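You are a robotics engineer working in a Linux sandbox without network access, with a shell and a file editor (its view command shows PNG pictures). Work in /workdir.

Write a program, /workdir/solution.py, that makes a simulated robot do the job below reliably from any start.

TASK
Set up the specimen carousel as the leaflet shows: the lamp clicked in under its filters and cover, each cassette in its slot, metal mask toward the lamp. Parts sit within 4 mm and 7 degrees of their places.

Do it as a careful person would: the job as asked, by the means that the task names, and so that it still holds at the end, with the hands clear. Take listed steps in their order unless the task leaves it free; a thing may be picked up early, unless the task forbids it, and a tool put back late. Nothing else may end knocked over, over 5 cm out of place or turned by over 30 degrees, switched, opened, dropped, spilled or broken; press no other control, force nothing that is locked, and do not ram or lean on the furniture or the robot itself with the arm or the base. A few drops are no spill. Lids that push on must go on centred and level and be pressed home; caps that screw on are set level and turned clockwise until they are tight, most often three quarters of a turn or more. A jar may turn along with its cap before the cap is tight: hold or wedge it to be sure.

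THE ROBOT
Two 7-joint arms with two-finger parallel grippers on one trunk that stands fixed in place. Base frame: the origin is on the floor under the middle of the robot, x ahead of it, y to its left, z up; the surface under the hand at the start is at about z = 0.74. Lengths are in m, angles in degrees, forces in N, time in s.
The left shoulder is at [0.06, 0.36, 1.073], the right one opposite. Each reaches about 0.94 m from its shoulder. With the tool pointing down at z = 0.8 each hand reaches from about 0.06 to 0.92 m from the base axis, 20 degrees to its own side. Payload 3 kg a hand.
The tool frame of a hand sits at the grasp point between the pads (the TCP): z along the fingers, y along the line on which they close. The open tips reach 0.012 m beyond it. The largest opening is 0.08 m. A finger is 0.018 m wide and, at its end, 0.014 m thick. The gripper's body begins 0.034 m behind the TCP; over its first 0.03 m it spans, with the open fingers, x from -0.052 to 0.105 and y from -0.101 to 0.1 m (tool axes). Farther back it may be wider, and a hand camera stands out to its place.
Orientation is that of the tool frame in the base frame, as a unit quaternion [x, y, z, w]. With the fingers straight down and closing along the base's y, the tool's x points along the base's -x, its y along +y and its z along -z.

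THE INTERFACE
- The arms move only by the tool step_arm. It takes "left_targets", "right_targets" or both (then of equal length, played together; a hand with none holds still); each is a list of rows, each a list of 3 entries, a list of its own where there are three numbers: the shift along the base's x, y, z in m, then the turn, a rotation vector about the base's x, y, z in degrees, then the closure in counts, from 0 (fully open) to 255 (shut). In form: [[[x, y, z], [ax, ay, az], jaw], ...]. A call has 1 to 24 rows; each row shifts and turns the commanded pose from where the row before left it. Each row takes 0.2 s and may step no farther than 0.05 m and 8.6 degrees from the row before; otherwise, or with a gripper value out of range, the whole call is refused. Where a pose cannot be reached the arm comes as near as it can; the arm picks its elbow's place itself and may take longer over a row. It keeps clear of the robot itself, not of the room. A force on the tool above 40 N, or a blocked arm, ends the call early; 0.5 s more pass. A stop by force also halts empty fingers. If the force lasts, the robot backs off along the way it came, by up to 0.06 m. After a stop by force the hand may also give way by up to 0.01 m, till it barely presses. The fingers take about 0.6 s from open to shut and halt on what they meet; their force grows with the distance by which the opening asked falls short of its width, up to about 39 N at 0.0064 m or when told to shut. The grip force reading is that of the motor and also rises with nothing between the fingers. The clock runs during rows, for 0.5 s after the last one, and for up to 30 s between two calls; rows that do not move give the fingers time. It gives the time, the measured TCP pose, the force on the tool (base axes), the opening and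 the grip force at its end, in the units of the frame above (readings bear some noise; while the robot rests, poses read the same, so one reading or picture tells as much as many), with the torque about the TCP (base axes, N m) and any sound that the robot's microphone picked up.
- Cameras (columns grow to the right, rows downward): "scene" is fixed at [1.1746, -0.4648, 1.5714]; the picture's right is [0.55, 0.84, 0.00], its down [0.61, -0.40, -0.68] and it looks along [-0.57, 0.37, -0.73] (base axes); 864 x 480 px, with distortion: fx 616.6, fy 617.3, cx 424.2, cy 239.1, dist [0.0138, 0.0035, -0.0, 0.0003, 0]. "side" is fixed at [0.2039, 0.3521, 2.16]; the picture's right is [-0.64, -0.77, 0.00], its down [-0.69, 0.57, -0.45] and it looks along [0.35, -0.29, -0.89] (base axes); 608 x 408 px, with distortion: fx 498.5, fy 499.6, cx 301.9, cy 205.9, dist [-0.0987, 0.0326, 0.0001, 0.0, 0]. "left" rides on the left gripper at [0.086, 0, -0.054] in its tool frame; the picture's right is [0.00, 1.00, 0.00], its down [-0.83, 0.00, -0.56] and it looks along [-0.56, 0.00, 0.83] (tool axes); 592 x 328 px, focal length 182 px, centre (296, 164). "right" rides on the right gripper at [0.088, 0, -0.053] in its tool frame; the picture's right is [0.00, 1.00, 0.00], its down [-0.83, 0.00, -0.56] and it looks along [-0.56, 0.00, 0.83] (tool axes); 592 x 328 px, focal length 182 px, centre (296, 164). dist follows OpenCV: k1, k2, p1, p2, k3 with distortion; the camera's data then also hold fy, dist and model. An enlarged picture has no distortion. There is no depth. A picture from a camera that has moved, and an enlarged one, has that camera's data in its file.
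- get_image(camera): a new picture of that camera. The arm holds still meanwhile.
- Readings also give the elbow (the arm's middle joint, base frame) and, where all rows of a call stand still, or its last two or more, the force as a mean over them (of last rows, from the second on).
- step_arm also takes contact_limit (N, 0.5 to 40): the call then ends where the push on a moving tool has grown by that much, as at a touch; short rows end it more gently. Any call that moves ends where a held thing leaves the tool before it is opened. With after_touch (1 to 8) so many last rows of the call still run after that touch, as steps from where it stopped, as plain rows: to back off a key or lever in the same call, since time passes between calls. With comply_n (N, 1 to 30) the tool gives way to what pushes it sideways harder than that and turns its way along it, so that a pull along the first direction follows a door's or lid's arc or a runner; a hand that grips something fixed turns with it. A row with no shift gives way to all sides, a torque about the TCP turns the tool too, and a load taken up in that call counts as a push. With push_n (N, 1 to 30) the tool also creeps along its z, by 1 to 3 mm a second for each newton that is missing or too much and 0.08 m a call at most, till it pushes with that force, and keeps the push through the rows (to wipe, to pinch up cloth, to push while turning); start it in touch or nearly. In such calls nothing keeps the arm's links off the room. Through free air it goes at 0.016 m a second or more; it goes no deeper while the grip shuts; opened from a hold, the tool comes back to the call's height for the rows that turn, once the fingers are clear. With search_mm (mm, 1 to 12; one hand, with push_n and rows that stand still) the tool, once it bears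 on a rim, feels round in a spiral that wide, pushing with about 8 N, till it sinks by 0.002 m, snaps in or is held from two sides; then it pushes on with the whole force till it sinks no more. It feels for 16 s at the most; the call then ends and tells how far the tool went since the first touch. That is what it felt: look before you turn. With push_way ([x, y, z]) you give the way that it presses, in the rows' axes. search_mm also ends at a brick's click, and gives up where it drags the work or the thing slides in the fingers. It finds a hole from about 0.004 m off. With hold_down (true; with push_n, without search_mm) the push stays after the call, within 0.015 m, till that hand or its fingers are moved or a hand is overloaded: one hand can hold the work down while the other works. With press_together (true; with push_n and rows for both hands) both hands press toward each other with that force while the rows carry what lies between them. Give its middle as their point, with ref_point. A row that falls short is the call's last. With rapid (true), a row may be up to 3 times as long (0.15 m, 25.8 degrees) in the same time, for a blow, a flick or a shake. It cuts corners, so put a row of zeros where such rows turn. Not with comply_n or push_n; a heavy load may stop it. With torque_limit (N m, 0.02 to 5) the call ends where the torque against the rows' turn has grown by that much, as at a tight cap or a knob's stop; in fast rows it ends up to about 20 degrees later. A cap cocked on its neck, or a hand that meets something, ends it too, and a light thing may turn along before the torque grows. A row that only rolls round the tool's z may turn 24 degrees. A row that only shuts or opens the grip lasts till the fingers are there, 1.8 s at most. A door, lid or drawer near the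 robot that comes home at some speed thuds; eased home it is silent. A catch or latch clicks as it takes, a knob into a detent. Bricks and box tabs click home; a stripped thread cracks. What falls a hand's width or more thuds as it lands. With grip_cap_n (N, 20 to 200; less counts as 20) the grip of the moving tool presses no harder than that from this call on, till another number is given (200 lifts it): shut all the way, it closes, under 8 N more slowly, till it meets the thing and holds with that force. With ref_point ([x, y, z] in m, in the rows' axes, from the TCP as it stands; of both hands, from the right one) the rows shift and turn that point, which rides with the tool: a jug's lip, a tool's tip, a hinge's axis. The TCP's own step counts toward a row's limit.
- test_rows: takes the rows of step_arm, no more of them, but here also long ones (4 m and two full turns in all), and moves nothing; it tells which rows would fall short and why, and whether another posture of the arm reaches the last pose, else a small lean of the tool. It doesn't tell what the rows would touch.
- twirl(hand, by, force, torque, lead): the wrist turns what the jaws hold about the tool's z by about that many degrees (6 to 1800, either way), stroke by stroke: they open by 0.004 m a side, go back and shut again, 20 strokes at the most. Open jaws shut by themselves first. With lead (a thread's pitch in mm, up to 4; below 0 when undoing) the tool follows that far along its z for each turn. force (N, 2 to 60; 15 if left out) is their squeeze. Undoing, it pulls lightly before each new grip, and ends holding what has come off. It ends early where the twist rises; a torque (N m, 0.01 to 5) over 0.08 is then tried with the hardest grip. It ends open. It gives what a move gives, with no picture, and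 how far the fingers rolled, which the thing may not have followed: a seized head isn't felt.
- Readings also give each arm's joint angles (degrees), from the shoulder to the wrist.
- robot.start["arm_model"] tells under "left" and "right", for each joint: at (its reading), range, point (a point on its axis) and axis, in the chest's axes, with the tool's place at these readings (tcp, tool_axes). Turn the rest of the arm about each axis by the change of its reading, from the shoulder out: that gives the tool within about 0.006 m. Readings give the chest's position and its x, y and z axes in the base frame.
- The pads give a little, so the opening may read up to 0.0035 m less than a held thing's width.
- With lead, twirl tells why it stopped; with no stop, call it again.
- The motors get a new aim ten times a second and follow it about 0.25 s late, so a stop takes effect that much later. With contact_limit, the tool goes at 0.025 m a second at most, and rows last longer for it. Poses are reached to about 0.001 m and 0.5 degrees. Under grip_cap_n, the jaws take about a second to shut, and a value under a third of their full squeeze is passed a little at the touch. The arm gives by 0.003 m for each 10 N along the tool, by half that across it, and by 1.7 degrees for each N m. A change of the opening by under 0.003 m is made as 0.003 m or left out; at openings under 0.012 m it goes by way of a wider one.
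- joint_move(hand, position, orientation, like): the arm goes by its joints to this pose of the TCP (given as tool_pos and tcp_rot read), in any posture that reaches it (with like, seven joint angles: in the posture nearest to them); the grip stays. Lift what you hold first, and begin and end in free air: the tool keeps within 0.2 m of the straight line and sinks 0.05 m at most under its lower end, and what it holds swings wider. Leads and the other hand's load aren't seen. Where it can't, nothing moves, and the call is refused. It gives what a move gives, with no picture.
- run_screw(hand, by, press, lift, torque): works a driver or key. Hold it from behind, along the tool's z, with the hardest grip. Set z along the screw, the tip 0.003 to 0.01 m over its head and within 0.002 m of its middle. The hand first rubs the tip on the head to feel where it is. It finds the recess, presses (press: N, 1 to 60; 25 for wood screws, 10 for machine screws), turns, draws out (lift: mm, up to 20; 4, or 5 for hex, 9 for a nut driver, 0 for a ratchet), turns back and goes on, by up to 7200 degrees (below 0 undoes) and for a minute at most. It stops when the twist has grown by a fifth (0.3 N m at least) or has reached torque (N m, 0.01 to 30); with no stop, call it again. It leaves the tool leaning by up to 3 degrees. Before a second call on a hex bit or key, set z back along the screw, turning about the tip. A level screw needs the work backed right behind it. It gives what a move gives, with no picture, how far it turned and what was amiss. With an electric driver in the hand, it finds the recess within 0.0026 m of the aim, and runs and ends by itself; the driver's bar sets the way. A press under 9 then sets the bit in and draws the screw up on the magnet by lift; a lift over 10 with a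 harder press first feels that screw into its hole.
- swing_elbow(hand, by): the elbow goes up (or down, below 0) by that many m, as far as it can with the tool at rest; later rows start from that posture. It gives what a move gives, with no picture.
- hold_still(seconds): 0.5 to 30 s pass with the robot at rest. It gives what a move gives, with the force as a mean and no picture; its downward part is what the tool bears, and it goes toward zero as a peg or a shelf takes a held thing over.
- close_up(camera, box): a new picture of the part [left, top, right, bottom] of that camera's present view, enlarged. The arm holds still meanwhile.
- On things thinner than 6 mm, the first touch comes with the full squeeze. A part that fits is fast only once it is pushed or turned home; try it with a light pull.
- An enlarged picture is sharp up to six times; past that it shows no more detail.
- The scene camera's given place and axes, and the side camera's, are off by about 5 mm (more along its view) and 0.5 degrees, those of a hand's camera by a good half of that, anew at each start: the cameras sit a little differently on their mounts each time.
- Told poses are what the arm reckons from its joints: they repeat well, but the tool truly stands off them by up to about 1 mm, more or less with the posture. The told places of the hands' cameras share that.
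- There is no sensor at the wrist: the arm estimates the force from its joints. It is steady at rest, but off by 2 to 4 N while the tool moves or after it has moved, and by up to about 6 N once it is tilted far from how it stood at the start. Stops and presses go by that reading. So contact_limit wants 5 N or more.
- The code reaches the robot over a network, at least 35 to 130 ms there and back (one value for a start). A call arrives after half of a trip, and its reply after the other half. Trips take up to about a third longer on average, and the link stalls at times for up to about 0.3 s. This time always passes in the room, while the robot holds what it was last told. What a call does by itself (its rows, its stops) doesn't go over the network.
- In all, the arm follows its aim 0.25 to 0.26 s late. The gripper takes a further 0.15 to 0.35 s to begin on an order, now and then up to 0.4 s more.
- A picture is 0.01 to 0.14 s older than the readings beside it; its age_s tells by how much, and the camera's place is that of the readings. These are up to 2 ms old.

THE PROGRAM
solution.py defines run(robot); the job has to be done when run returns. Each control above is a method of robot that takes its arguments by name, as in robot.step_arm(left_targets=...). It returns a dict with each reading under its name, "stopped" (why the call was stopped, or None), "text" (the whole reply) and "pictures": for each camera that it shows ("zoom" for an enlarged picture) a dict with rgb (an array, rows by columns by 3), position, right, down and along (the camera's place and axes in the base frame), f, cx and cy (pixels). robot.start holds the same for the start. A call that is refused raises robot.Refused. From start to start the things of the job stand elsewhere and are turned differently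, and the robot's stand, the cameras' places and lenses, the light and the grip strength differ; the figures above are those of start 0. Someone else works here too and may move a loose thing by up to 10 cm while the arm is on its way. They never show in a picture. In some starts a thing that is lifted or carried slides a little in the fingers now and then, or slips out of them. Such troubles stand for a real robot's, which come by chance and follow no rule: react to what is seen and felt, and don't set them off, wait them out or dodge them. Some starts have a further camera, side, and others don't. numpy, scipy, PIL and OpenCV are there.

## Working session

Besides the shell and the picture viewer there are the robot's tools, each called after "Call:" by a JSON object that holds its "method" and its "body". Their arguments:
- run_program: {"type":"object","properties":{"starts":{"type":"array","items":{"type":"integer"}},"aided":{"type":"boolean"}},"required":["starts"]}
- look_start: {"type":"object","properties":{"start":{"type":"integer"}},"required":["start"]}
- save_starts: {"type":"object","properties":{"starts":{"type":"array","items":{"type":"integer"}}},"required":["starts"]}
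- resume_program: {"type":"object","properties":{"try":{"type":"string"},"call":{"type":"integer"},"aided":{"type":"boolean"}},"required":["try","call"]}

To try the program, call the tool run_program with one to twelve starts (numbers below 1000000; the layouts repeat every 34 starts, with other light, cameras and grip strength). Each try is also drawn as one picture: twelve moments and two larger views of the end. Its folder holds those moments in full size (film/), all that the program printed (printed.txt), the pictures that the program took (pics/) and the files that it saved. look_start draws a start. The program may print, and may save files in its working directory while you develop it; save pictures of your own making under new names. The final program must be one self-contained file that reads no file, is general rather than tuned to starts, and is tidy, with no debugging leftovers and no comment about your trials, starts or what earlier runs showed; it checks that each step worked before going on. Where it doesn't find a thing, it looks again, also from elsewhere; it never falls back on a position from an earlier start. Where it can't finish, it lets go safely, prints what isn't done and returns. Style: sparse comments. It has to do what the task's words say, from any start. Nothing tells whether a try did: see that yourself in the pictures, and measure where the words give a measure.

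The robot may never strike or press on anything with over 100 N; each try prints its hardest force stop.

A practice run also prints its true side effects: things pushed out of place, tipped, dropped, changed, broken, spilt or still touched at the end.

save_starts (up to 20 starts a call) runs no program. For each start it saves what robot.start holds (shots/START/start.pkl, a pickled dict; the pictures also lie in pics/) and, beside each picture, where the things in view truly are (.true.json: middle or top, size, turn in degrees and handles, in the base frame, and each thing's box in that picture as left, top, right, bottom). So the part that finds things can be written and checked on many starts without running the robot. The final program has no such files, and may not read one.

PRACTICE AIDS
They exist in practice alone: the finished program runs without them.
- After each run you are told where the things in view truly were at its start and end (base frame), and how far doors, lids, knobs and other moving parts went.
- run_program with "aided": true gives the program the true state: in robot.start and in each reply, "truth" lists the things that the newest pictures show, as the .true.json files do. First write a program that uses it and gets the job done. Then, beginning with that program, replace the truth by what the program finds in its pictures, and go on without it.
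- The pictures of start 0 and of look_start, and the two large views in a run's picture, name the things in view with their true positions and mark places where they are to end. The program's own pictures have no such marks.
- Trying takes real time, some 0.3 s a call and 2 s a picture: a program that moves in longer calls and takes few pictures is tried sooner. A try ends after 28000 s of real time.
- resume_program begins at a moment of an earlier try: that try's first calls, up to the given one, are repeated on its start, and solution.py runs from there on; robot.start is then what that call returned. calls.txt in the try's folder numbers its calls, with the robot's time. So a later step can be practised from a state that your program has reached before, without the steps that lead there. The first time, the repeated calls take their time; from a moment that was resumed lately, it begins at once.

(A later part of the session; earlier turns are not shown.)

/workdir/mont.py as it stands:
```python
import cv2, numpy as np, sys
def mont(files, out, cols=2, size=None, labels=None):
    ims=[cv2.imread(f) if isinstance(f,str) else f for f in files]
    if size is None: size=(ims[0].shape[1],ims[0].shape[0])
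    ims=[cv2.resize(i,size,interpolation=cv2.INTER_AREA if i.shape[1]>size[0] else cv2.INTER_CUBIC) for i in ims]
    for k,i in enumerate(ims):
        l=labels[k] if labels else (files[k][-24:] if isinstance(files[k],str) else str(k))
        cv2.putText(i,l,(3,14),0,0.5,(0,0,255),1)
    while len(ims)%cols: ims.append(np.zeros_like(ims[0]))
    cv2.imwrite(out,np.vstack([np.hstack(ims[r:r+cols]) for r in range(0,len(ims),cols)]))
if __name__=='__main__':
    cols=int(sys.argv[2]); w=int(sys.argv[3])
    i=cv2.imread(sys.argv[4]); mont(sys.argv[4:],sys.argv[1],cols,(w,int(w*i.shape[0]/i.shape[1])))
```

```bash
cd /workdir; cat src/c_shapes.py
```

```text
# ---------------------------------------------------------------- colours and shapes

# hue (degrees), saturation and value of each paint, as corners of a trapezoid
ANY = (-2, -1, 400, 401)
PAINTS = {
    "red": ((340, 349, 368, 375), (0.35, 0.55, 2, 3), (0.15, 0.25, 2, 3)),
    "orange": ((8, 14, 32, 38), (0.35, 0.55, 2, 3), (0.3, 0.45, 2, 3)),
    "yellow": ((36, 42, 58, 70), (0.3, 0.5, 2, 3), (0.25, 0.4, 2, 3)),
    "green": ((85, 100, 145, 160), (0.15, 0.35, 2, 3), (0.1, 0.18, 2, 3)),
    "teal": ((160, 172, 192, 202), (0.2, 0.4, 2, 3), (0.12, 0.22, 2, 3)),
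    "blue": ((208, 217, 238, 248), (0.3, 0.48, 2, 3), (0.08, 0.16, 2, 3)),
    "purple": ((248, 260, 290, 305), (0.2, 0.4, 2, 3), (0.1, 0.18, 2, 3)),
    "pink": ((305, 318, 345, 353), (0.12, 0.24, 0.6, 0.72), (0.3, 0.45, 2, 3)),
    "black": (ANY, (-2, -1, 0.3, 0.5), (-2, -1, 0.3, 0.45)),
    "ink": (ANY, (-2, -1, 0.15, 0.3), (-2, -1, 0.45, 0.62)),
    "metal": (ANY, (-2, -1, 0.16, 0.4), (0.25, 0.45, 2, 3)),
    "white": (ANY, (-2, -1, 0.2, 0.45), (0.3, 0.5, 2, 3)),
    "amber": ((335, 378, 408, 425), (0.08, 0.3, 2, 3), (0.1, 0.2, 2, 3)),
    "sky": ((180, 192, 222, 240), (0.1, 0.25, 2, 3), (0.15, 0.3, 2, 3)),
}
PAINT = {name: k for k, name in enumerate(PAINTS)}


def paint_table():
    """How well each colour, at 6 bits a channel, matches each paint."""
    rgb = (np.indices((64, 64, 64)).reshape(3, 1, -1).T + 0.5) / 64
    hue, saturation, value = cv2.cvtColor(rgb.astype(np.float32), cv2.COLOR_RGB2HSV)[:, 0].T

    def band(x, corners):
        return np.interp(x, corners, [0, 1, 1, 0])

    return np.array([np.maximum(band(hue, h), band(hue + 360, h)) * band(saturation, s) * band(value, v)
                     for h, s, v in PAINTS.values()], np.float32)


MATCH = paint_table()
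ALIKE = MATCH @ MATCH.T > 0.1 * np.minimum.outer(MATCH.sum(1), MATCH.sum(1))


class Solid:
    """An upright prism of one paint: its boxes, and points along its edges with the two faces that meet there."""

    def __init__(self, paint, corners, z, boxes, spacing=3):
        self.paint, self.boxes = PAINT[paint], boxes
        corners = np.c_[corners, np.zeros(len(corners))]
        ends = np.roll(corners, -1, 0)
        normals = np.cross(unit(ends - corners), Z)
        rows = []

        def edge(a, b, first, second):
            count = max(1, int(size(b - a) / spacing))
            rows.extend([(a + (b - a) * (k + 0.5) / count) * MM, unit(b - a), first, second] for k in range(count))

        for k, (a, b) in enumerate(zip(corners, ends)):
            edge(a + z[1] * Z, b + z[1] * Z, Z, normals[k])
            edge(a + z[0] * Z, b + z[0] * Z, -Z, normals[k])
            if z[1] - z[0] > 2:
                edge(a + z[0] * Z, a + z[1] * Z, normals[k - 1], normals[k])
        self.edges = np.array(rows)
        self.crease = np.zeros(len(rows), bool)

    def moved(self, T):
        self.boxes = T @ self.boxes
        self.edges = self.edges @ T[:3, :3].T
        self.edges[:, 0] += T[:3, 3]
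        return self


def block(paint, x, y, z, **options):
    (x0, x1), (y0, y1) = [(-r, r) if np.isscalar(r) else r for r in (x, y)]
    return Solid(paint, [(x0, y0), (x1, y0), (x1, y1), (x0, y1)], z, box(x, y, z), **options)


def cylinder(paint, radius, z, **options):
    facets = int(np.clip(2 * radius, 24, 64))
    corners = radius * heading(np.arange(facets) * 360 / facets)[:, :2]
    return Solid(paint, corners, z, drum(radius * 0.93, z), **options)


def rim(paint, radius, z, up=1, outward=1):
    """The outer (or inner) edge of a round face that looks up (or down)."""
    face = cylinder(paint, radius, (z, z))
    face.edges = face.edges[face.edges[:, 2, 2] == up] * [[1], [1], [1], [outward]]
    face.crease, face.boxes = np.ones(len(face.edges), bool), join()
    return face


def spots(paint, normal, x, y, z, weight=1):
    """Points (mm) where a paint shows, on a face with that normal (zero: from all sides)."""
    points = np.array(list(itertools.product(*map(np.atleast_1d, (x, y, z)))), float) * MM
    return paint, points, np.broadcast_to(normal, points.shape), weight


def ring_spots(paint, radius, z, count=6, outward=0, up=0, arc=(0, 360), weight=1):
    ways = heading(np.arange(*arc, 360 / count))
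    points = np.concatenate([radius * ways + height * Z for height in np.atleast_1d(z)]) * MM
    return paint, points, np.tile(outward * ways + up * Z, (np.size(z), 1)), weight


def placed(T, group):
    paint, points, normals, weight = group
    return paint, apply(T, points), normals @ T[:3, :3].T, weight


def spread(shift, swing):
    """Leeway for a pose: mm along the axes and degrees about them."""
    return np.r_[np.broadcast_to(shift, 3) * MM, np.radians(np.broadcast_to(swing, 3))]


FREE = spread(8, 10)
NEARBY = spread(1.5, 3)
UPRIGHT = spread((10, 10, 0.1), (0.02, 0.02, 10))
LEVEL = spread((10, 10, 0.8), (0.2, 0.2, 10))
FROM_ABOVE = pose(axes=aligned(-Z, X))
GRIP = [("tool", float, (4, 4)), ("width", float), ("spare", float), ("cost", float), ("seats", bool)]
ROUND = dict.fromkeys(range(0, 180, 30), 0)
TOP_LEANS = {0: 0, -10: 0.15, 10: 0.15, -20: 0.5, 20: 0.5, -30: 1.5, 30: 1.5}
SIDE_LEANS = {side * (90 + lean): (lean / 28) ** 2 for side in (-1, 1) for lean in (-45, -30, -15, 0, 15, 30)}


def grips(width, heights, depths, leans, turns, seats=False, thickness=0):
    """Ways to hold a part across its axis, the tips going some mm past it. Each choice is given with its cost.
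    On a flat part of that thickness, the tips have only so much to spare."""
    choices = np.array(list(itertools.product(*[c.items() for c in (heights, depths, leans, turns, {0: 0, 180: 0})])))
    height, depth, lean, about, flip = choices[..., 0].T
    found = np.zeros(len(choices), GRIP)
    found["spare"] = np.minimum(6, depth + thickness / 2 - 1.5 if thickness else 6) * MM
    depth = depth + (thickness > 0) * width / 2 * np.abs(np.sin(np.radians(about)))
    found["tool"] = (turn(Z, about) @ pose(height[:, None] * MM * Z) @ turn(Y, lean) @ FROM_ABOVE @ turn(Z, flip)
                     @ pose((depth[:, None] * MM - TIP) * Z))
    found["width"], found["cost"], found["seats"] = width * MM, choices[..., 1].sum(1), seats
    return found


class Shape:
    """Solids for the fine fit, and groups of spots for the search; the first group's paint gives it away.

    A way to rest is its share, the tilt of the z axis and its spread (degrees), and the middle's heights (mm).
    """

    def __init__(self, solids, groups, rests, height, holds=(), is_round=False):
        self.boxes = join(*[s.boxes for s in solids])
        self.edges = np.concatenate([s.edges for s in solids])
        self.crease = np.concatenate([s.crease for s in solids])
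        self.paints = np.concatenate([np.full(len(s.edges), s.paint) for s in solids])
        self.painted = [(s.paint, s.boxes) for s in solids]
        self.groups, self.rests, self.height = groups, rests, height * MM
        self.telling = [row for group in groups for row in group if row[0] == groups[0][0][0]]
        self.middle = Z * self.height / 2
        self.flips = pose(self.middle) @ turn(np.r_[[Z], np.eye(3)], np.array([0, 180, 180, 180])) @ pose(-self.middle)
        self.corners = apply(self.boxes, CUBE).reshape(-1, 3)
        self.radius = size(self.corners - self.middle).max()
        self.grips = np.concatenate([np.zeros(0, GRIP)] + [
            found[clearance(found["tool"][:, None] @ hand_boxes(found["width"][0] + 3 * MM), self.boxes) > 0]
            for found in holds])
        self.is_round, self.upright, self.reversible = is_round, len(rests) == 1, False
        self.leeway = UPRIGHT if self.upright else FREE
        self.play = spread(0.4, (2, 4, 1)) if is_round else spread((2, 0.5, 2), (5, 4, 3))
        self.variants = join() if self.upright else join(self.flips[:, None] @ pose(np.arange(-48, 49, 2)[:, None] * MM * Z))
        self.standing, self.guises, self.underlay = self, [self], 0
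        self.turns = turn(Z, np.arange(0, 360, 30))
        self.laid = pose()[None] if is_round else pose(4.5 * MM * Z) @ turn(Y, np.array([-90, 90])) @ pose(-self.middle)


def cassette_shape(colour):
    solids = [block("metal", 2.8, 15.5, (0.5, 19.2)), block("metal", 2.8, 18.75, (19.2, 97.7)),
              block(colour, (2.8, 3.3), 16.9, (22, 96.5)), block(colour, (-3.3, -2.8), 16.9, (22, 96.5)),
              block("metal", (2.8, 5.25), 18.75, (48.2, 71.6)), block(colour, 5.45, 12.8, (96.5, 112))]
    back, front = -X, X
    faces = [[spots(colour, back, -3.3, (-13, 13), z), spots(colour, front, 3.3, (-13, 13), z)]
             for z in ((25, 34, 43), (75, 83, 92))]
    faces += [[spots(colour, back, -3.3, (-10, 10), (52, 68)), spots("metal", front, 5.3, (-10, 10), (52, 68))]]
    groups = faces + [[spots("metal", back, -2.8, y, (25, 47, 69, 92)), spots("metal", front, 2.8, y, (26, 42, 75, 92))]
                      for y in (-18, 18)]
    groups += [[spots(colour, 0 * X, 0, (-9, 9), (100, 109))],
               [spots("metal", back, -2.8, (-11, 11), (3, 18)), spots("metal", front, 2.8, (-11, 11), (3, 18))]]
    tab = [[spots(colour, Z, (-3, 3), (-10, 0, 10), 112)], [spots("metal", Z, 0, (-16.5, 16.5), 97.7)]]
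    if colour != "blue":
        groups += [[spots("no " + colour, side, 3.3 * side[0], y, z) for side in (back, front)
                    for y, z in (((-17, 17), 104), (0, (12, 118)))]]
        tab += [[spots("no " + colour, Z, 0, (-22, 22), 112)]]
    depths, rolls = {-0.5: 2.5, 1.5: 1, 3.5: 0.3, 7: 0}, {0: 0, -10: 0.5, 10: 0.5}
    holds = [grips(25.6, {106.5: 0}, {5.5 - abs(lean) / 15: 0}, {lean: cost}, {0: 0}, seats=True)
             for lean, cost in TOP_LEANS.items()]
    holds += [grips(37.5, {z: ((z - 50) / 35) ** 2 for z in range(23, 96, 9)}, depths, SIDE_LEANS, rolls, thickness=5.6),
              grips(31, {2: 2.5, 8: 1.5}, depths, SIDE_LEANS, rolls, thickness=5.6),
              grips(25.6, {109: 1.5}, {-2: 2, 1: 0.5, 4: 0}, SIDE_LEANS, rolls, thickness=10)]
    shape = Shape(solids, groups, [(0.75, 90, 9, (6, 28)), (0.25, 55, 30, (15, 70))], 112, holds)
    if colour == "blue":
        shape.guises.append(Shape(solids, groups[3:] + faces, shape.rests, 112))  # on a blue tray its metal tells
    shape.standing = Shape(solids[1:], tab + faces, [(1, 0, 0, (57, 62))], 112)
    shape.standing.leeway, shape.standing.variants = spread((10, 10, 3), (3, 3, 10)), shape.flips[[0, 3]]
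    shape.guises.append(shape.standing)
    shape.turns = turn(Y, np.array([-0.8]))  # set in leaning out a little, as the mask tips it inward
    return shape


def filter_shape(colour, radius, height):
    solids = [cylinder(colour, radius - 0.9, (7.3, height - 8)),
              cylinder("metal", radius, (0, 7.3)), cylinder("metal", radius, (height - 8, height))]
    solids += [rim("white", r, z, up, outward) for r, outward in ((radius, 1), (radius - 2.1, -1))
               for z, up in ((0, -1), (height, 1))]
    groups = [[ring_spots(colour, radius * 0.6, np.linspace(22, height - 22, 3), 4)],
              [ring_spots("no white", radius - 6, z, 6, up=up) for z, up in ((0, -1), (height, 1))],
              [ring_spots("no " + colour, radius + 4, (7, height), 6)] * (colour == "amber")
              + [ring_spots("metal", radius - 1.2, (7, height - 7), 8, outward=1)]]
    groups += [[ring_spots("white", radius - 1.2, z, 12, up=up, arc=(a, a + 120)) for z, up in ((0, -1), (height, 1))]
               + [ring_spots("metal", radius, (3.5, height - 3.5), 6, outward=1, arc=(a, a + 120), weight=0.2)]
               for a in (0, 120, 240)]
    holds = [grips(2 * radius - 1, {height - 7: 0}, {7: 0}, {0: 0, -15: 0.8, 15: 0.8}, ROUND, seats=True),
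             grips(2 * radius - 1.5, {height / 2: 0}, {8: 0}, SIDE_LEANS, ROUND)]
    rests = [(0.7, 0, 1, height / 2 + np.array([0, 6])), (0.1, 180, 1, (height / 2,) * 2),
             (0.2, 90, 6, (radius, radius + 10))]
    shape = Shape(solids, groups, rests, height, holds, is_round=True)
    shape.reversible = True
    return shape


def lamp_shape():
    solids = [cylinder("white", 8.8, (0, 19.6)), cylinder("white", 7.75, (86, 92)), cylinder("white", 7.95, (71, 80)),
              rim("white", 7.5, 92)]
    groups = [[ring_spots("white", 4, 90, 6)], [ring_spots("white", 6, 19, 6)],
              [ring_spots("no white", 12, 92, 8)], [ring_spots("no white", 14, 17, 8)],
              [ring_spots("no white", 7.5, 83, 8, outward=1), ring_spots("no white", 9, (40, 60), 4, weight=0.3)]]
    holds = [grips(15.5, {85: 0}, {7: 0}, {0: 0, -15: 0.8, 15: 0.8}, ROUND, seats=True),
             grips(17.6, {10: 0}, {6: 0}, SIDE_LEANS, ROUND)]
    shape = Shape(solids, groups, [(0.7, 0, 1, (50, 52)), (0.3, 90, 6, (9, 20))], 92, holds, is_round=True)
    shape.boxes = join(shape.boxes, drum(5, (20, 71), 2))
    return shape


def cover_shape():
    solids = [cylinder("metal", 21.2, (0, 9)), cylinder("metal", 26.6, (9, 12)), cylinder("black", 10.8, (12, 28))]
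    groups = [[ring_spots("black", 8, (20, 27), 6)]]
    groups += [[ring_spots("metal", r, 12, 9, up=1, arc=(a, a + 120)) for r in (17, 24)] for a in (0, 120, 240)]
    holds = [grips(21.6, {22: 0}, {5.5: 0}, {0: 0, -12: 0.8, 12: 0.8}, ROUND, seats=True),
             grips(53.2, {9: 0}, {5: 0}, dict.fromkeys(range(90, 271, 30), 0), ROUND)]
    shape = Shape(solids, groups, [(0.8, 0, 3, (14, 20)), (0.2, 120, 40, (14, 28))], 28, holds, is_round=True)
    shape.play = spread(0.4, 0.3)
    return shape


SLOT_RADIUS = 76
SLOTS = [turn(Z, 20 + 40 * k) @ pose((SLOT_RADIUS * MM, 0, 0)) for k in range(9)]


def carousel_shape():
    solids = [block("black", 6.6, 19.05, (34, 50)).moved(T) for T in SLOTS]
    solids += [cylinder("metal", 93.4, (27, 34), spacing=8), cylinder("white", 12.5, (42, 57.8)),
               cylinder("metal", 20.3, (34, 42.5))]
    groups = [[spots("red", 0 * X, (87, 93), (-3, 3), 38)],
              [placed(T, spots("black", 0 * X, 0, (-14, 0, 14), 46)) for T in SLOTS],
              [ring_spots("metal", 50, 34, 9), ring_spots("metal", 79, 36, 9), ring_spots("metal", 11, 58, 4)]]
    shape = Shape(solids, groups, [(1, 0, 0, (29, 29))], 58)
    shape.boxes = join(shape.boxes, drum(75, (0, 28)))
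    return shape


RACK_SLOTS = [pose((x * MM, y * MM, 0)) for x in (-75, 0, 75) for y in (-85, 0, 85)]
RACK_STANDS = join([T @ pose(5 * MM * Z) @ turn(Z, a) for T in RACK_SLOTS for a in (-90, 90)])


def rack_shape():
    solids = [block("blue", 120, 130, (0, 8), spacing=6)]
    solids += [block("blue", 19, 6.5, (19, 20)).moved(T) for T in RACK_SLOTS]
    sides = [[(x, y) for y in range(-110, 111, 44)] for x in (-114, 114)]
    sides += [[(x, y) for x in range(-100, 101, 40)] for y in (-124, 124)]
    groups = [[spots("blue", 0 * X, x, y, 5) for side in sides for x, y in side]]
    groups += [[spots("metal", 0 * X, x * 1.11, y * 1.1, 3) for x, y in side] for side in sides]
    shape = Shape(solids, groups, [(1, 0, 0, (10, 10))], 20)
    rims = [turn(Z, a) @ box(x, (y - 3, y), (0, 9)) for a, x, y in ((0, 120, 130), (90, 130, 120), (180, 120, 130),
                                                                    (270, 130, 120))]
    shape.boxes = join(box(120, 130, (0, 5)), *rims, *[T @ box(19, 6.6, (5, 20)) for T in RACK_SLOTS])
    shape.painted, shape.underlay = [], 1 + len(rims)
    return shape


def leaflet_shape():
    board = pose((0, -96.5 * MM, 0)) @ turn(X, 60)
    plan, view = board @ pose((0.1, 0.047, 0)), board @ pose((-0.103, 0.045, 0))
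    solids = [block("metal", 210, (0, 301), (-2, 0), spacing=12).moved(board),
              cylinder("ink", 33.5, (0, 0.2)).moved(plan)]
    groups = [[placed(plan, ring_spots("ink", 20, 0, 8, up=1))], [placed(view, ring_spots("ink", 22, 0, 8, up=1))],
              [placed(plan, ring_spots("no ink", 42, 0, 10, up=1))], [placed(view, ring_spots("no ink", 50, 0, 8, up=1))],
              [placed(board, spots("no ink", Z, (-185, -30, 25, 185), (20, 70), 0))],
              [placed(plan, ring_spots("metal", 8, 0, 4, up=1))]]
    shape = Shape(solids, groups, [(1, 0, 0, (132, 132))], 264)
    shape.painted = [(paint, solids[0].boxes) for paint in PAINT.values()]
    shape.boxes = join(board @ box(210, (0, 301), (-45, -1)), box(210, (-50, 98), (0, 60)),
                       box(210, (5, 70), (0, 170)))
    return shape


class Part:
    """A thing, and for a part its seat on the carousel, how deep that is (mm) and the push (N) that it takes."""

    def __init__(self, name, shape, seat=None, mouth=0, push=7):
        self.name, self.shape = name, shape
        self.seat, self.mouth, self.push = seat, mouth * MM, push
        self.pose, self.sure, self.seated = None, False, False
        self.last_seen, self.misses, self.ghosts = None, [], []

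    def place(self, at):
        """Takes a new pose; what a part's symmetry leaves open is kept as it was."""
        up = Z if self.pose is None or abs(at[2, 2]) > 0.9 else self.pose[:3, 2]
        if self.shape.reversible and at[:3, 2] @ up < 0:
            at = at @ self.shape.flips[1]
        if self.shape.is_round and self.pose is not None:
            at = pose(at[:3, 3], aligned(at[:3, 2], self.pose[:3, 0] + 1e-6))
        self.pose, self.sure = at, True
        self.last_seen = self.middle

    def lose(self):
        self.last_seen, self.pose, self.sure = self.middle, None, False

    def off(self, at, gap, tilt):
        """Whether it is farther than that (m, degrees) from a pose."""
        away, turned = apart(at, self.pose, self.shape.middle)
        return away > gap or (angle(at[:3, 2], self.pose[:3, 2]) if self.shape.is_round else turned) > tilt

    @property
    def stands(self):
        return angle(self.pose[:3, 2], Z) < 12

    @property
    def looks(self):
        return self.shape.standing if self.stands else self.shape

    @property
    def middle(self):
        return apply(self.pose, self.shape.middle)

    @property
    def boxes(self):
        return join() if self.pose is None else self.pose @ self.shape.boxes
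```

```bash
cd /workdir; awk '$1>=255 && $1<=400' runs/020_start13/log.txt | cut -c1-190; echo; awk '$1>=385 && $1<=445' runs/020_start17/log.txt | cut -c1-190
```

```text
 256.9   32 inspect cover s0.23 q0.43/0.43 n89 moved 0.9 0.5 err [-0.5 -0.4 -0.3] tilt 0.7/0 
 256.9 MOVE #229 green cassette []
 256.9 MOVE #229 teal cassette ['green cassette']
 266.6   33 sight teal s0.76 q0.67/0.67 n187 moved 0.9 0.7 err [-0.2 -0.5  0.3] tilt 85.7/86 yaw -0.0 
 266.6   close_on #234 right teal cassette cost 1.4 w 38 open 50 tip [ 1.5  0.  59. ] z [10.  0. -0.]
 270.7   34 sight teal s0.87 q0.71/0.69 n369 moved 0.1 0.1 err [-0.2 -0.5  0.4] tilt 85.8/86 yaw -0.0 
 275.0     grasp right 36.9/37.5 True
 282.2     trails_cloth True
 293.5     trails_cloth False
 293.5   35 sight_load teal s0.63 q0.52/0.52 n169 moved 0.4 0.6 err [-0.4  0.3  0.2] tilt 41.0/41 yaw 0.2 
 300.4   36 sight_load teal s0.71 q0.50/0.50 n170 moved 1.1 0.3 err [ 0.2 -0.2 -0.5] tilt 89.9/90 yaw -0.1 
 304.5    #257 step_arm stopped in row 3 (right hand): the force on the tool changed by as much as was asked; the  [] [array([-0.6, -0.8,  1.9])]
 308.0   37 sight teal s0.77 q0.58/0.58 n182 moved 2.0 0.9 err [ 0.2  0.3 -1.1] tilt 89.5/89 yaw 0.5 
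 308.0   put_down True
 312.3   38 sight green s0.72 q0.55/0.55 n197 moved 2.1 2.8 err [ 1.2 -0.4  0.4] tilt 91.3/90 yaw -0.5 
 312.3   close_on #265 right green cassette cost 10.6 w 31 open 35 tip [-2.2  0.4  2. ] z [-9.8  1.7 -0. ]
 316.8   39 sight green s0.81 q0.57/0.55 n385 moved 0.4 0.2 err [ 1.6 -0.5  0.3] tilt 91.2/90 yaw -0.4 
 320.3    #270 step_arm stopped in row 7 (right hand): the force on the tool changed by as much as was asked; the  [] [array([ 1.5, -2.6,  0.2])]
 321.2 !! the fingers missed the green cassette
 323.8 MOVE #272 green cassette []
 325.9   40 sight green s0.71 q0.56/0.56 n201 moved 0.8 0.6 err [ 0.9 -0.6  0.6] tilt 91.4/90 yaw -0.4 
 325.9   close_on #275 right green cassette cost 13.9 w 31 open 35 tip [-2.2  0.4  2. ] z [-9.8  1.7 -0. ]
 329.6   41 sight green s0.81 q0.57/0.55 n389 moved 0.4 0.2 err [ 1.2 -0.6  0.7] tilt 91.2/90 yaw -0.3 
 333.1    #279 step_arm stopped in row 7 (right hand): the force on the tool changed by as much as was asked; the  [] [array([ 0.9, -1.9, -1.3])]
 334.0 !! the fingers missed the green cassette
 336.6 MOVE #281 green cassette []
 338.6   42 sight green s0.72 q0.56/0.56 n202 moved 0.3 0.3 err [ 1.  -0.5  0.9] tilt 91.3/90 yaw -0.3 
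 338.6   close_on #284 right green cassette cost 16.1 w 31 open 35 tip [-2.2  0.4  8. ] z [-9.8  1.7 -0. ]
 342.3   43 sight green s0.81 q0.58/0.55 n391 moved 0.3 0.5 err [ 1.2 -0.6  0.8] tilt 91.2/90 yaw -0.3 
 345.6 !! the fingers missed the green cassette
 348.2 MOVE #289 green cassette []
 363.6 stock  cloth 20
 373.7   45 sight green s0.68 q0.59/0.59 n186 moved 1.0 1.7 err [ 0.5 -0.3  0.2] tilt 90.4/90 yaw -0.5 
 373.7   close_on #325 right green cassette cost 15.0 w 26 open 32 tip [ -0.2   0.  109. ] z [-9.8  1.7 -0. ]
 377.6   46 sight green s0.79 q0.61/0.57 n364 moved 0.4 0.5 err [ 0.4 -0.4  0.6] tilt 90.7/90 yaw -0.5 
 380.7    #329 step_arm stopped in row 7 (right hand): the force on the tool changed by as much as was asked; the  [] [array([ 1.1, -2.1,  4.5])]
 381.7 !! the fingers missed the green cassette
 384.3 MOVE #331 green cassette []
 387.9   47 sight green s0.72 q0.57/0.57 n196 moved 0.8 3.4 err [1.  0.  0.4] tilt 91.3/90 yaw -0.6 
 387.9   close_on #335 right green cassette cost 19.2 w 31 open 35 tip [-2.2  0.4  2. ] z [-9.8  1.7 -0. ]
 392.4   48 sight green s0.80 q0.57/0.54 n385 moved 0.5 0.4 err [1.5 0.1 0.3] tilt 91.2/90 yaw -0.6 
 396.0    #340 step_arm stopped in row 7 (right hand): the force on the tool changed by as much as was asked; the  [] [array([ 1. , -2.3,  0.5])]
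 396.8 !! the fingers missed the green cassette
 399.5 MOVE #342 green cassette []

 385.2   58 inspect red s0.54 q0.37/0.37 n167 moved 1.0 1.7 err [-0.2 -0.2 -0.2] tilt 0.4/0 yaw -0.3 
 385.2 MOVE #309 black cassette []
 392.2   59 sight black s0.74 q0.67/0.67 n203 moved 1.0 1.3 err [-0.8 -1.3  1.1] tilt 90.5/90 yaw -0.0 
 392.2   60 recheck purple s0.54 q0.51/0.51 n172 moved 13.8 1.6 err [  4.4 -12.6  -6.4] tilt 101.2/102 yaw 0.8 
 392.2   close_on #314 left black cassette cost 5.7 w 38 open 49 tip [-2.7  0.5 41. ] z [-9.8  1.7 -0. ]
 397.1   61 sight black s0.85 q0.65/0.60 n391 moved 0.6 0.7 err [-0.7 -1.8  1.1] tilt 91.1/90 yaw -0.1 
 405.9     grasp left 40.6/37.5 False
 405.9 !! the fingers missed the black cassette
 410.0 MOVE #322 black cassette []
 411.9   62 sight black s0.75 q0.64/0.64 n202 moved 2.1 0.3 err [-0.6 -1.2  1.2] tilt 91.1/90 yaw -0.2 
 411.9   63 recheck purple s0.39 q0.41/0.41 n145 moved 3.3 2.0 err [  2.2 -12.3  -3.9] tilt 102.2/101 yaw -1.5 
 411.9   64 recheck rack s0.47 q0.35/0.35 n308 moved 3.3 0.1  
 411.9   close_on #325 left black cassette cost 5.2 w 38 open 49 tip [-2.7  0.5 23. ] z [-9.8  1.7 -0. ]
 415.7   65 sight black s0.85 q0.65/0.61 n390 moved 0.5 0.7 err [-0.5 -1.6  1.1] tilt 91.3/90 yaw -0.2 
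 419.9     grasp left 27.3/37.5 False
 419.9 !! the fingers missed the black cassette
 424.0 MOVE #332 black cassette []
 427.1   66 sight black s0.74 q0.65/0.65 n202 moved 2.3 1.7 err [-0.6 -1.4  0.8] tilt 90.4/90 yaw -0.2 
 427.1   close_on #336 left black cassette cost 5.8 w 38 open 50 tip [-2.7  0.5 59. ] z [-9.8  1.7 -0. ]
 431.2   67 sight black s0.84 q0.64/0.59 n401 moved 0.3 0.2 err [-0.5 -1.4  1. ] tilt 90.6/90 yaw -0.2 
 440.1     grasp left 40.6/37.5 False
 440.1 !! the fingers missed the black cassette
 443.9 MOVE #343 black cassette []
```

```bash
cd /workdir; cat src/b_arm.py; cat rec.py st.py
```

```text
# ---------------------------------------------------------------- the arms

FULL_OPENING = 0.08
TIP = 12 * MM
PALM = join(box(20, 103, (-100, -34)), box((-52, -28), 16, (-88, -44)), box((71, 110), 13, (-88, -49)),
            box((25, 85), 6, (-98, -70)))
WRIST = join(box(50, 50, (-275, -100)), turn(Z, 45) @ box(95, 45, (-150, -100)))
TABLE_TOP = box((100, 1400), 1200, (0, 1000 * TABLE))


def fingers(opening, stroke=0):
    y = opening / 2 / MM
    one = join(box(9, (y - stroke / MM, y + 14.2), (-5, 12)), box(10, (y + 9, y + 21), (-14, -5)),
               box(10.5, (y + 13, y + 27), (-34, -14)))
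    return join(one, turn(Z, 180) @ one)


def hand_boxes(opening):
    return join(fingers(opening), PALM)


class Chain:
    """Kinematics of one arm."""

    def __init__(self, model, chest):
        self.zero = np.radians(model["at"])
        self.low, self.high = np.radians(np.array(model["range"]) + [6, -6]).T
        self.low[3] = np.radians(38)
        self.points = apply(chest, model["point"])
        self.axes = unit(np.array(model["axis"]) @ chest[:3, :3].T)
        self.tool = chest @ pose(model["tcp"], aligned(model["tool_axes"][2], model["tool_axes"][0]))
        self.skew = np.array([np.cross(np.eye(3), a) for a in self.axes])
        self.shunned = []

    def forward(self, q):
        """Tool poses, and the points and axes of the joints, for postures q (n, 7)."""
        R, shift = np.eye(3)[None], np.zeros((1, 3))
        points, axes = np.empty((2, len(q), 7, 3))
        for j, K in enumerate(self.skew):
            points[:, j], axes[:, j] = R @ self.points[j] + shift, R @ self.axes[j]
            a = (q[:, j] - self.zero[j])[:, None, None]
            R = R @ (np.eye(3) + np.sin(a) * K + (1 - np.cos(a)) * (K @ K))
            shift = points[:, j] - R @ self.points[j]
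        return pose(shift, R) @ self.tool, points, axes

    def solve(self, goals, near=None):
        """Postures for the tool poses, and which of them reach. With near, they follow on from those."""
        if near is None:
            q = np.radians([0., 10, 0, 115, 0, 55, 0])[None].repeat(len(goals), 0)
            q[:, 0] = np.radians(azimuth(goals[:, :3, 3] - 0.2 * goals[:, :3, 2] - self.points[0])) * self.axes[0, 2]
        else:
            q = np.array(np.broadcast_to(near, (len(goals), 7)))
        free = np.ones_like(q)
        middle = (self.low[6] + self.high[6]) / 2
        for step in range(0 if near is None else 22, 40):
            tool, points, axes = self.forward(q)
            D = goals[:, :3, :3] @ np.swapaxes(tool[:, :3, :3], 1, 2)
            axis = (D - np.swapaxes(D, 1, 2))[:, [2, 0, 1], [1, 2, 0]]
            swing = unit(axis) * np.arctan2(size(axis), np.trace(D, axis1=1, axis2=2) - 1)[:, None]
            error = np.c_[goals[:, :3, 3] - tool[:, :3, 3], 0.3 * swing]
            if step == 0:
                q[:, 6] = (swing * axes[:, 6]).sum(1)
                continue
            J = np.concatenate([np.cross(axes, tool[:, None, :3, 3] - points), 0.3 * axes], 2)
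            Jw = J * free[..., None]
            pull = -q * [0, 0, 0.4, 0, 0.05, 0, 0] * free * (step < 22)
            gain = np.linalg.solve(np.swapaxes(J, 1, 2) @ Jw + 2e-4 * np.eye(6),
                                   (error - (J * pull[..., None]).sum(1))[..., None])
            move = pull + (Jw @ gain)[..., 0]
            q = q + move / np.maximum(1, np.abs(move).max(1, keepdims=True) / 0.35)
            wrapped = (q[:, 6] - middle + np.pi) % (2 * np.pi) + middle - np.pi
            free = np.where((q < self.low) | (q > self.high), 0.01, 1.0)
            q = np.clip(q, self.low, self.high)
            if step < 14:
                q[:, 6], free[:, 6] = wrapped, 1
        return q, size(error) < 0.4 * MM

    def strain(self, q):
        """Grows near the joints' limits, a straight elbow, an elbow swung far out, and postures that have failed."""
        room = np.degrees(np.minimum(q - self.low, self.high - q))
        return ((np.maximum(0, 1 - room / 15) ** 2).sum(-1) + 0.5 * q[..., 2] ** 2
                + sum(2 * np.exp(-size((q - failed) / 0.3) ** 2) for failed in self.shunned))

    def limbs(self, q):
        tool, points, axes = self.forward(q)

        def limb(a, b, across, half):
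            axes_ = aligned(b - a, across)
            extent = np.stack(np.broadcast_arrays(*half, size(b - a) / 2 + 0.055), -1)
            return pose((a + b) / 2, axes_ * extent[:, None])[:, None]

        return np.concatenate([tool[:, None] @ WRIST,
                               limb(points[:, 1], points[:, 3], axes[:, 3], (0.09, 0.07)),
                               limb(points[:, 3], points[:, 5], axes[:, 5], (0.09, 0.06)),
                               limb(points[:, 5], tool[:, :3, 3] - 0.207 * tool[:, :3, 2], axes[:, 5], (0.06, 0.06))],
                              1)


class Arm:
    """One arm with its gripper: its readings, its moves, and what it holds."""

    def __init__(self, robot, name):
        self.robot, self.name = robot, name
        self.side = 1 if name == "left" else -1
        start = robot.start
        x, _, z = start["chest axes"]
        self.chain = Chain(start["arm_model"][name], pose(start["chest position"], aligned(z, x)))
        self.rest = self.chain.solve(pose([[0.36, 0.5 * self.side, 1.16]], aligned(-Z, -X)))[0][0]
        self.jaw, self.shut = 0, False
        self.other = self.held = self.grip = self.taken = self.width = None
        self.read(start)
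        self.camera = Camera(robot, name, self)

    def read(self, reply):
        self.tool = pose(reply[self.name + "_tool_pos"], Rotation.from_quat(reply[self.name + "_tcp_rot"]).as_matrix())
        self.q = np.radians(reply[self.name + "_joint angles"])
        self.opening = reply[self.name + "_opening"]
        if self.held:
            self.held.pose = self.tool @ self.grip

    def hold(self, part):
        self.held, self.width = part, self.opening
        self.grip = self.taken = inverse(self.tool) @ part.pose

    def boxes(self, q=None, rigid=None):
        """The boxes of the arm and of what rides on its tool (the hand and its load), for each of the postures q."""
        q = self.q[None] if q is None else q
        if rigid is None:
            rigid = join(hand_boxes(self.opening), self.grip @ self.held.shape.boxes if self.held else [])
        return np.concatenate([self.chain.forward(q)[0][:, None] @ rigid, self.chain.limbs(q)], 1)

    def route(self, goal, fixed, margin=0.02):
        """Postures that lead to the goal by moves that are straight in the joints and stay clear; or None."""
        ends = np.array([self.q, goal])
        tools = self.chain.forward(ends)[0]
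        lifts = [pose(Z * up + X * back) @ tools for up, back in ((0.06, 0), (0.12, -0.03), (0.22, -0.08))]
        above, reached = self.chain.solve(join(*lifts), np.tile(ends, (3, 1)))
        rests = self.rest[None].repeat(2, 0)
        rests[:, 6] = ends[:, 6]
        between = self.q + RANDOM.random((12, 7)) * (goal - self.q) - RANDOM.random((12, 1)) * [0, 0.5, 0, 0, 0, 0, 0]
        nodes = np.concatenate([ends, above[reached], rests, between])
        room = np.minimum(margin, 0.7 * clearance(self.boxes(ends), fixed))

        def free(a, b):
            share = np.linspace(0, 1, int(np.abs(nodes[a] - nodes[b]).max() / 0.04) + 3)[:, None]
            q = nodes[a] + share * (nodes[b] - nodes[a])
            path = self.chain.forward(q)[0][:, :3, 3]
            bulge = size(path - path[0] - share * (path[-1] - path[0])).max()
            if bulge > 0.18 or path[:, 2].min() < path[[0, -1], 2].min() - 0.04:
                return False
            needed = np.minimum(margin, (room + 0.1 * size(path[:, None] - tools[:, :3, 3])).min(1))
            return (clearance(self.boxes(q), fixed) >= needed)[1:].all()

        def cost(a, b):
            return 0 if a == b else 0.7 + np.abs(nodes[a] - nodes[b]).max()

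        queue, done = [(0, 0, [0])], set()
        while queue:
            _, spent, trail = heapq.heappop(queue)
            here = trail[-1]
            if here in done or (here and not free(trail[-2], here)):
                continue
            if here == 1:
                return nodes[trail[1:]]
            done.add(here)
            for k in set(range(len(nodes))) - done:
                heapq.heappush(queue, (spent + cost(here, k) + cost(k, 1), spent + cost(here, k), trail + [k]))
        return None

    def call(self, control, **arguments):
        try:
            reply = control(**arguments)
        except self.robot.Refused as refusal:
            raise Trouble(f"the {self.name} arm refused a move: {refusal}")
        self.other.read(reply)
        self.read(reply)
        return reply

    def play(self, rows, **options):
        return self.call(self.robot.step_arm, **{self.name + "_targets": rows}, **options)

    def pause(self, rows=1, **options):
        return self.play([[[0, 0, 0], [0, 0, 0], self.jaw]] * rows, **options)

    def check(self, reply, goal=None):
        """Raises Trouble if the load is gone or the tool didn't get to its goal."""
        if self.held and reply["stopped"] and goal is not None:
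            self.pause(3)
        if self.held and abs(self.opening - self.width) > max(4 * MM, 0.15 * self.width):
            part, self.held = self.held, None
            part.lose()
            raise Trouble(f"the {part.name} slipped out of the {self.name} hand")
        if goal is not None and differ(goal, self.tool, 8 * MM, 4):
            self.chain.shunned.append(self.chain.solve(goal[None], self.q)[0][0])
            raise Trouble(f"the {self.name} arm fell short: {reply['stopped'] or 'out of reach'}")

    def through(self, tools, **options):
        """Plays the rows that lead through these poses, of which the first is the present one."""
        shifts = np.diff(tools[:, :3, 3], axis=0)
        swings = Rotation.from_matrix((tools[1:] @ inverse(tools[:-1]))[:, :3, :3]).as_rotvec(degrees=True)
        rows = [[shift, swing, self.jaw] for shift, swing in zip(shifts.tolist(), swings.tolist())]
        for done in range(0, len(rows), 24):
            reply = self.play(rows[done:done + 24], **options)
            if reply["stopped"]:
                break
        return reply

    def line(self, goal, step=0.03, touch=None, must=None):
        """Moves the tool straight to a pose. With touch (N) it ends at a contact, which is no Trouble unless it must
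        get there."""
        for _ in range(2):
            shift, swing = (goal - self.tool)[:3, 3], untwist(goal @ inverse(self.tool))[3:]
            share = np.linspace(0, 1, int(max(size(shift) / step, np.degrees(size(swing)) / 7)) + 2)[:, None]
            tools = pose(self.tool[:3, 3] + share * shift, spin(share * swing) @ self.tool[:3, :3])
            reply = self.through(tools, **({"contact_limit": touch} if touch else {}))
            if touch or reply["stopped"] or not differ(goal, self.tool, 3 * MM, 2):
                break
        self.check(reply, goal if must or not touch else None)
        return reply

    def shift(self, by, **options):
        return self.line(pose(by) @ self.tool, **options)

    def shake(self, stroke):
        count = int(np.ceil(stroke / 0.149))
        rows = [[[0, 0, way * stroke / count], [0, 0, 0], self.jaw] for way in [1] * count + [-1] * count]
        self.check(self.play(rows * (12 // count), rapid=True))

    def swing_to(self, q):
        """Goes to a posture by the joints; where that is refused, by rows along the same way."""
        goal = self.chain.forward(q[None])[0][0]
        try:
            reply = self.call(self.robot.joint_move, hand=self.name, position=goal[:3, 3].tolist(),
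                              orientation=Rotation.from_matrix(goal[:3, :3]).as_quat().tolist(),
                              like=np.degrees(q).tolist())
        except Trouble:
            path = self.chain.forward(np.linspace(self.q, q, 41))[0][:, :3, 3]
            count = int(max(np.abs(q - self.q).sum() / 0.14, 40 * size(np.diff(path, axis=0)).max() / 0.035)) + 2
            reply = self.through(self.chain.forward(np.linspace(self.q, q, count))[0])
        self.check(reply, goal)

    def set_jaws(self, opening):
        jaw = int(np.clip(round(255 * (1 - opening / FULL_OPENING)), 0, 255))
        self.shut = False
        if jaw != self.jaw or abs(self.opening - opening) > 3 * MM:
            self.jaw = jaw
            self.pause()

    def grasp(self, width):
        """Shuts the fingers as far as their full force needs; whether they met something of that width."""
        self.set_jaws(width - 11 * MM if width > 24 * MM else 0)
        self.shut = True
        return -4 * MM < self.opening - width < 3 * MM

    def release(self, room=4 * MM):
        self.held = None
        self.set_jaws(self.opening + 2 * room + MM)
import sys,glob,pickle
from lib import *
from mont import mont
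np.set_printoptions(precision=2,suppress=True,linewidth=170)
SHAPES={'carousel':carousel_shape,'leaflet':leaflet_shape,'rack':rack_shape,'lamp':lamp_shape,'cover':cover_shape,'narrow filter':lambda:filter_shape('amber',16.4,95),'wide filter':lambda:filter_shape('sky',25.5,113)}
_c={}
def part(name,P):
    if name not in _c: _c[name]=SHAPES[name]() if name in SHAPES else cassette_shape(name.split()[0])
    p=Part(name,_c[name])
    if P is not None: p.place(P); p.pose=P
    return p
class Cam: pass
def rundir(r): return (glob.glob('/workdir/runs/%s'%r) or sorted(glob.glob('/workdir/runs/%s*'%r)))[-1]
def load(r,n):
    d=pickle.load(open(n if isinstance(n,str) else glob.glob(rundir(r)+'/rec/%03d_*'%n)[0],'rb')); V=[]; cams={}
    for v in d['views']:
        c=cams.setdefault(v['cam'],Cam()); c.name,c.offset,c.gain=v['cam'],v['offset'],v['gain']
        w=View(cv2.imdecode(v['png'],1),v['told'],v['f'],v['centre'],c,v['blockers'],1); w.shrink=v['shrink']; V.append(w)
    d['V']=V; d['part']=part(d['name'],d['pose']); d['K']=[part(*k) for k in d['known']]; return d
def draw(v,items,known=join(),z=1.5):
    im=cv2.resize(np.clip(v.rgb*v.camera.gain,0,255).astype(np.uint8)[...,::-1],None,fx=z,fy=z,interpolation=cv2.INTER_CUBIC)
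    for sh,P in items:
        p,n,pa=outline(sh,P,v,known)
        if not len(p): continue
        m,g,gr=edges_near(v,p,n,pa,0.001)
        for u,gg,mm in zip(v.project(p),g,m):
            c=tuple(np.int32(np.round((u+0.5)*z-0.5)).tolist()); cv2.circle(im,c,1,(0,255,0) if gg>0.3 and abs(mm)<0.0007 else (0,0,255),-1)
    return im
if __name__=='__main__':
    ims=[];lab=[]
    for a in sys.argv[2:]:
        d=load(sys.argv[1],int(a))
        for v in d['V']:
            items=[(d['part'].shape,d['pose'])]+[(k.shape,k.pose) for k in d['K'] if d['tag']=='stock' or k.name=='carousel']
            ims.append(draw(v,items,join() if d['tag']=='stock' else join(*[k.boxes for k in d['K'] if k.name!='carousel']),1 if d['tag']=='stock' else 1.2)); lab.append(a+' '+d['tag']+' '+v.camera.name)
    if d['tag']=='stock': mont(ims[:8],'v/a.png',2,(880,320),lab[:8])
    else: mont(ims,'v/a.png',2 if len(ims)<5 else 3,(710,394) if len(ims)<5 else (532,295),lab)
import glob,pickle,sys
import mock
from lib import *
np.set_printoptions(precision=2,suppress=True,linewidth=170)
def job(run,call=None):
    n=int(run.split('start')[-1]); R=mock.Robot(n%34); R.start=pickle.load(open('runs/%s/rec/start'%run,'rb')); R.r=dict(R.start); j=R.job=mock.Mock(R); j.log=[]
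    fs=sorted(glob.glob('runs/%s/rec/state*'%run),key=lambda f:int(f.split('state')[-1]))
    st=pickle.load(open(fs[-1] if call is None else 'runs/%s/rec/state%d'%(run,call),'rb'))
    for p in j.things: p.pose,p.sure,p.seated,p.last_seen,p.misses,p.ghosts=st['things'][p.name]
    j.cloth,j.ground,j.surveys=st['cloth'],st.get('ground',j.ground+1),st['surveys']
    for a in j.arms: R.set(a,a.rest); a.read(R.r)
    return j
def P(j,name): return next(p for p in j.things if p.name.startswith(name))
```

```bash
cd /workdir; python3 rec.py 020_start13 38 39; cp v/a.png v/a13.png; python3 rec.py 020_start17 59 61; cp v/a.png v/a17.png; python3 mont.py v/b.png 1 1400 v/a13.png v/a17.png
```

```text
(no output)
```

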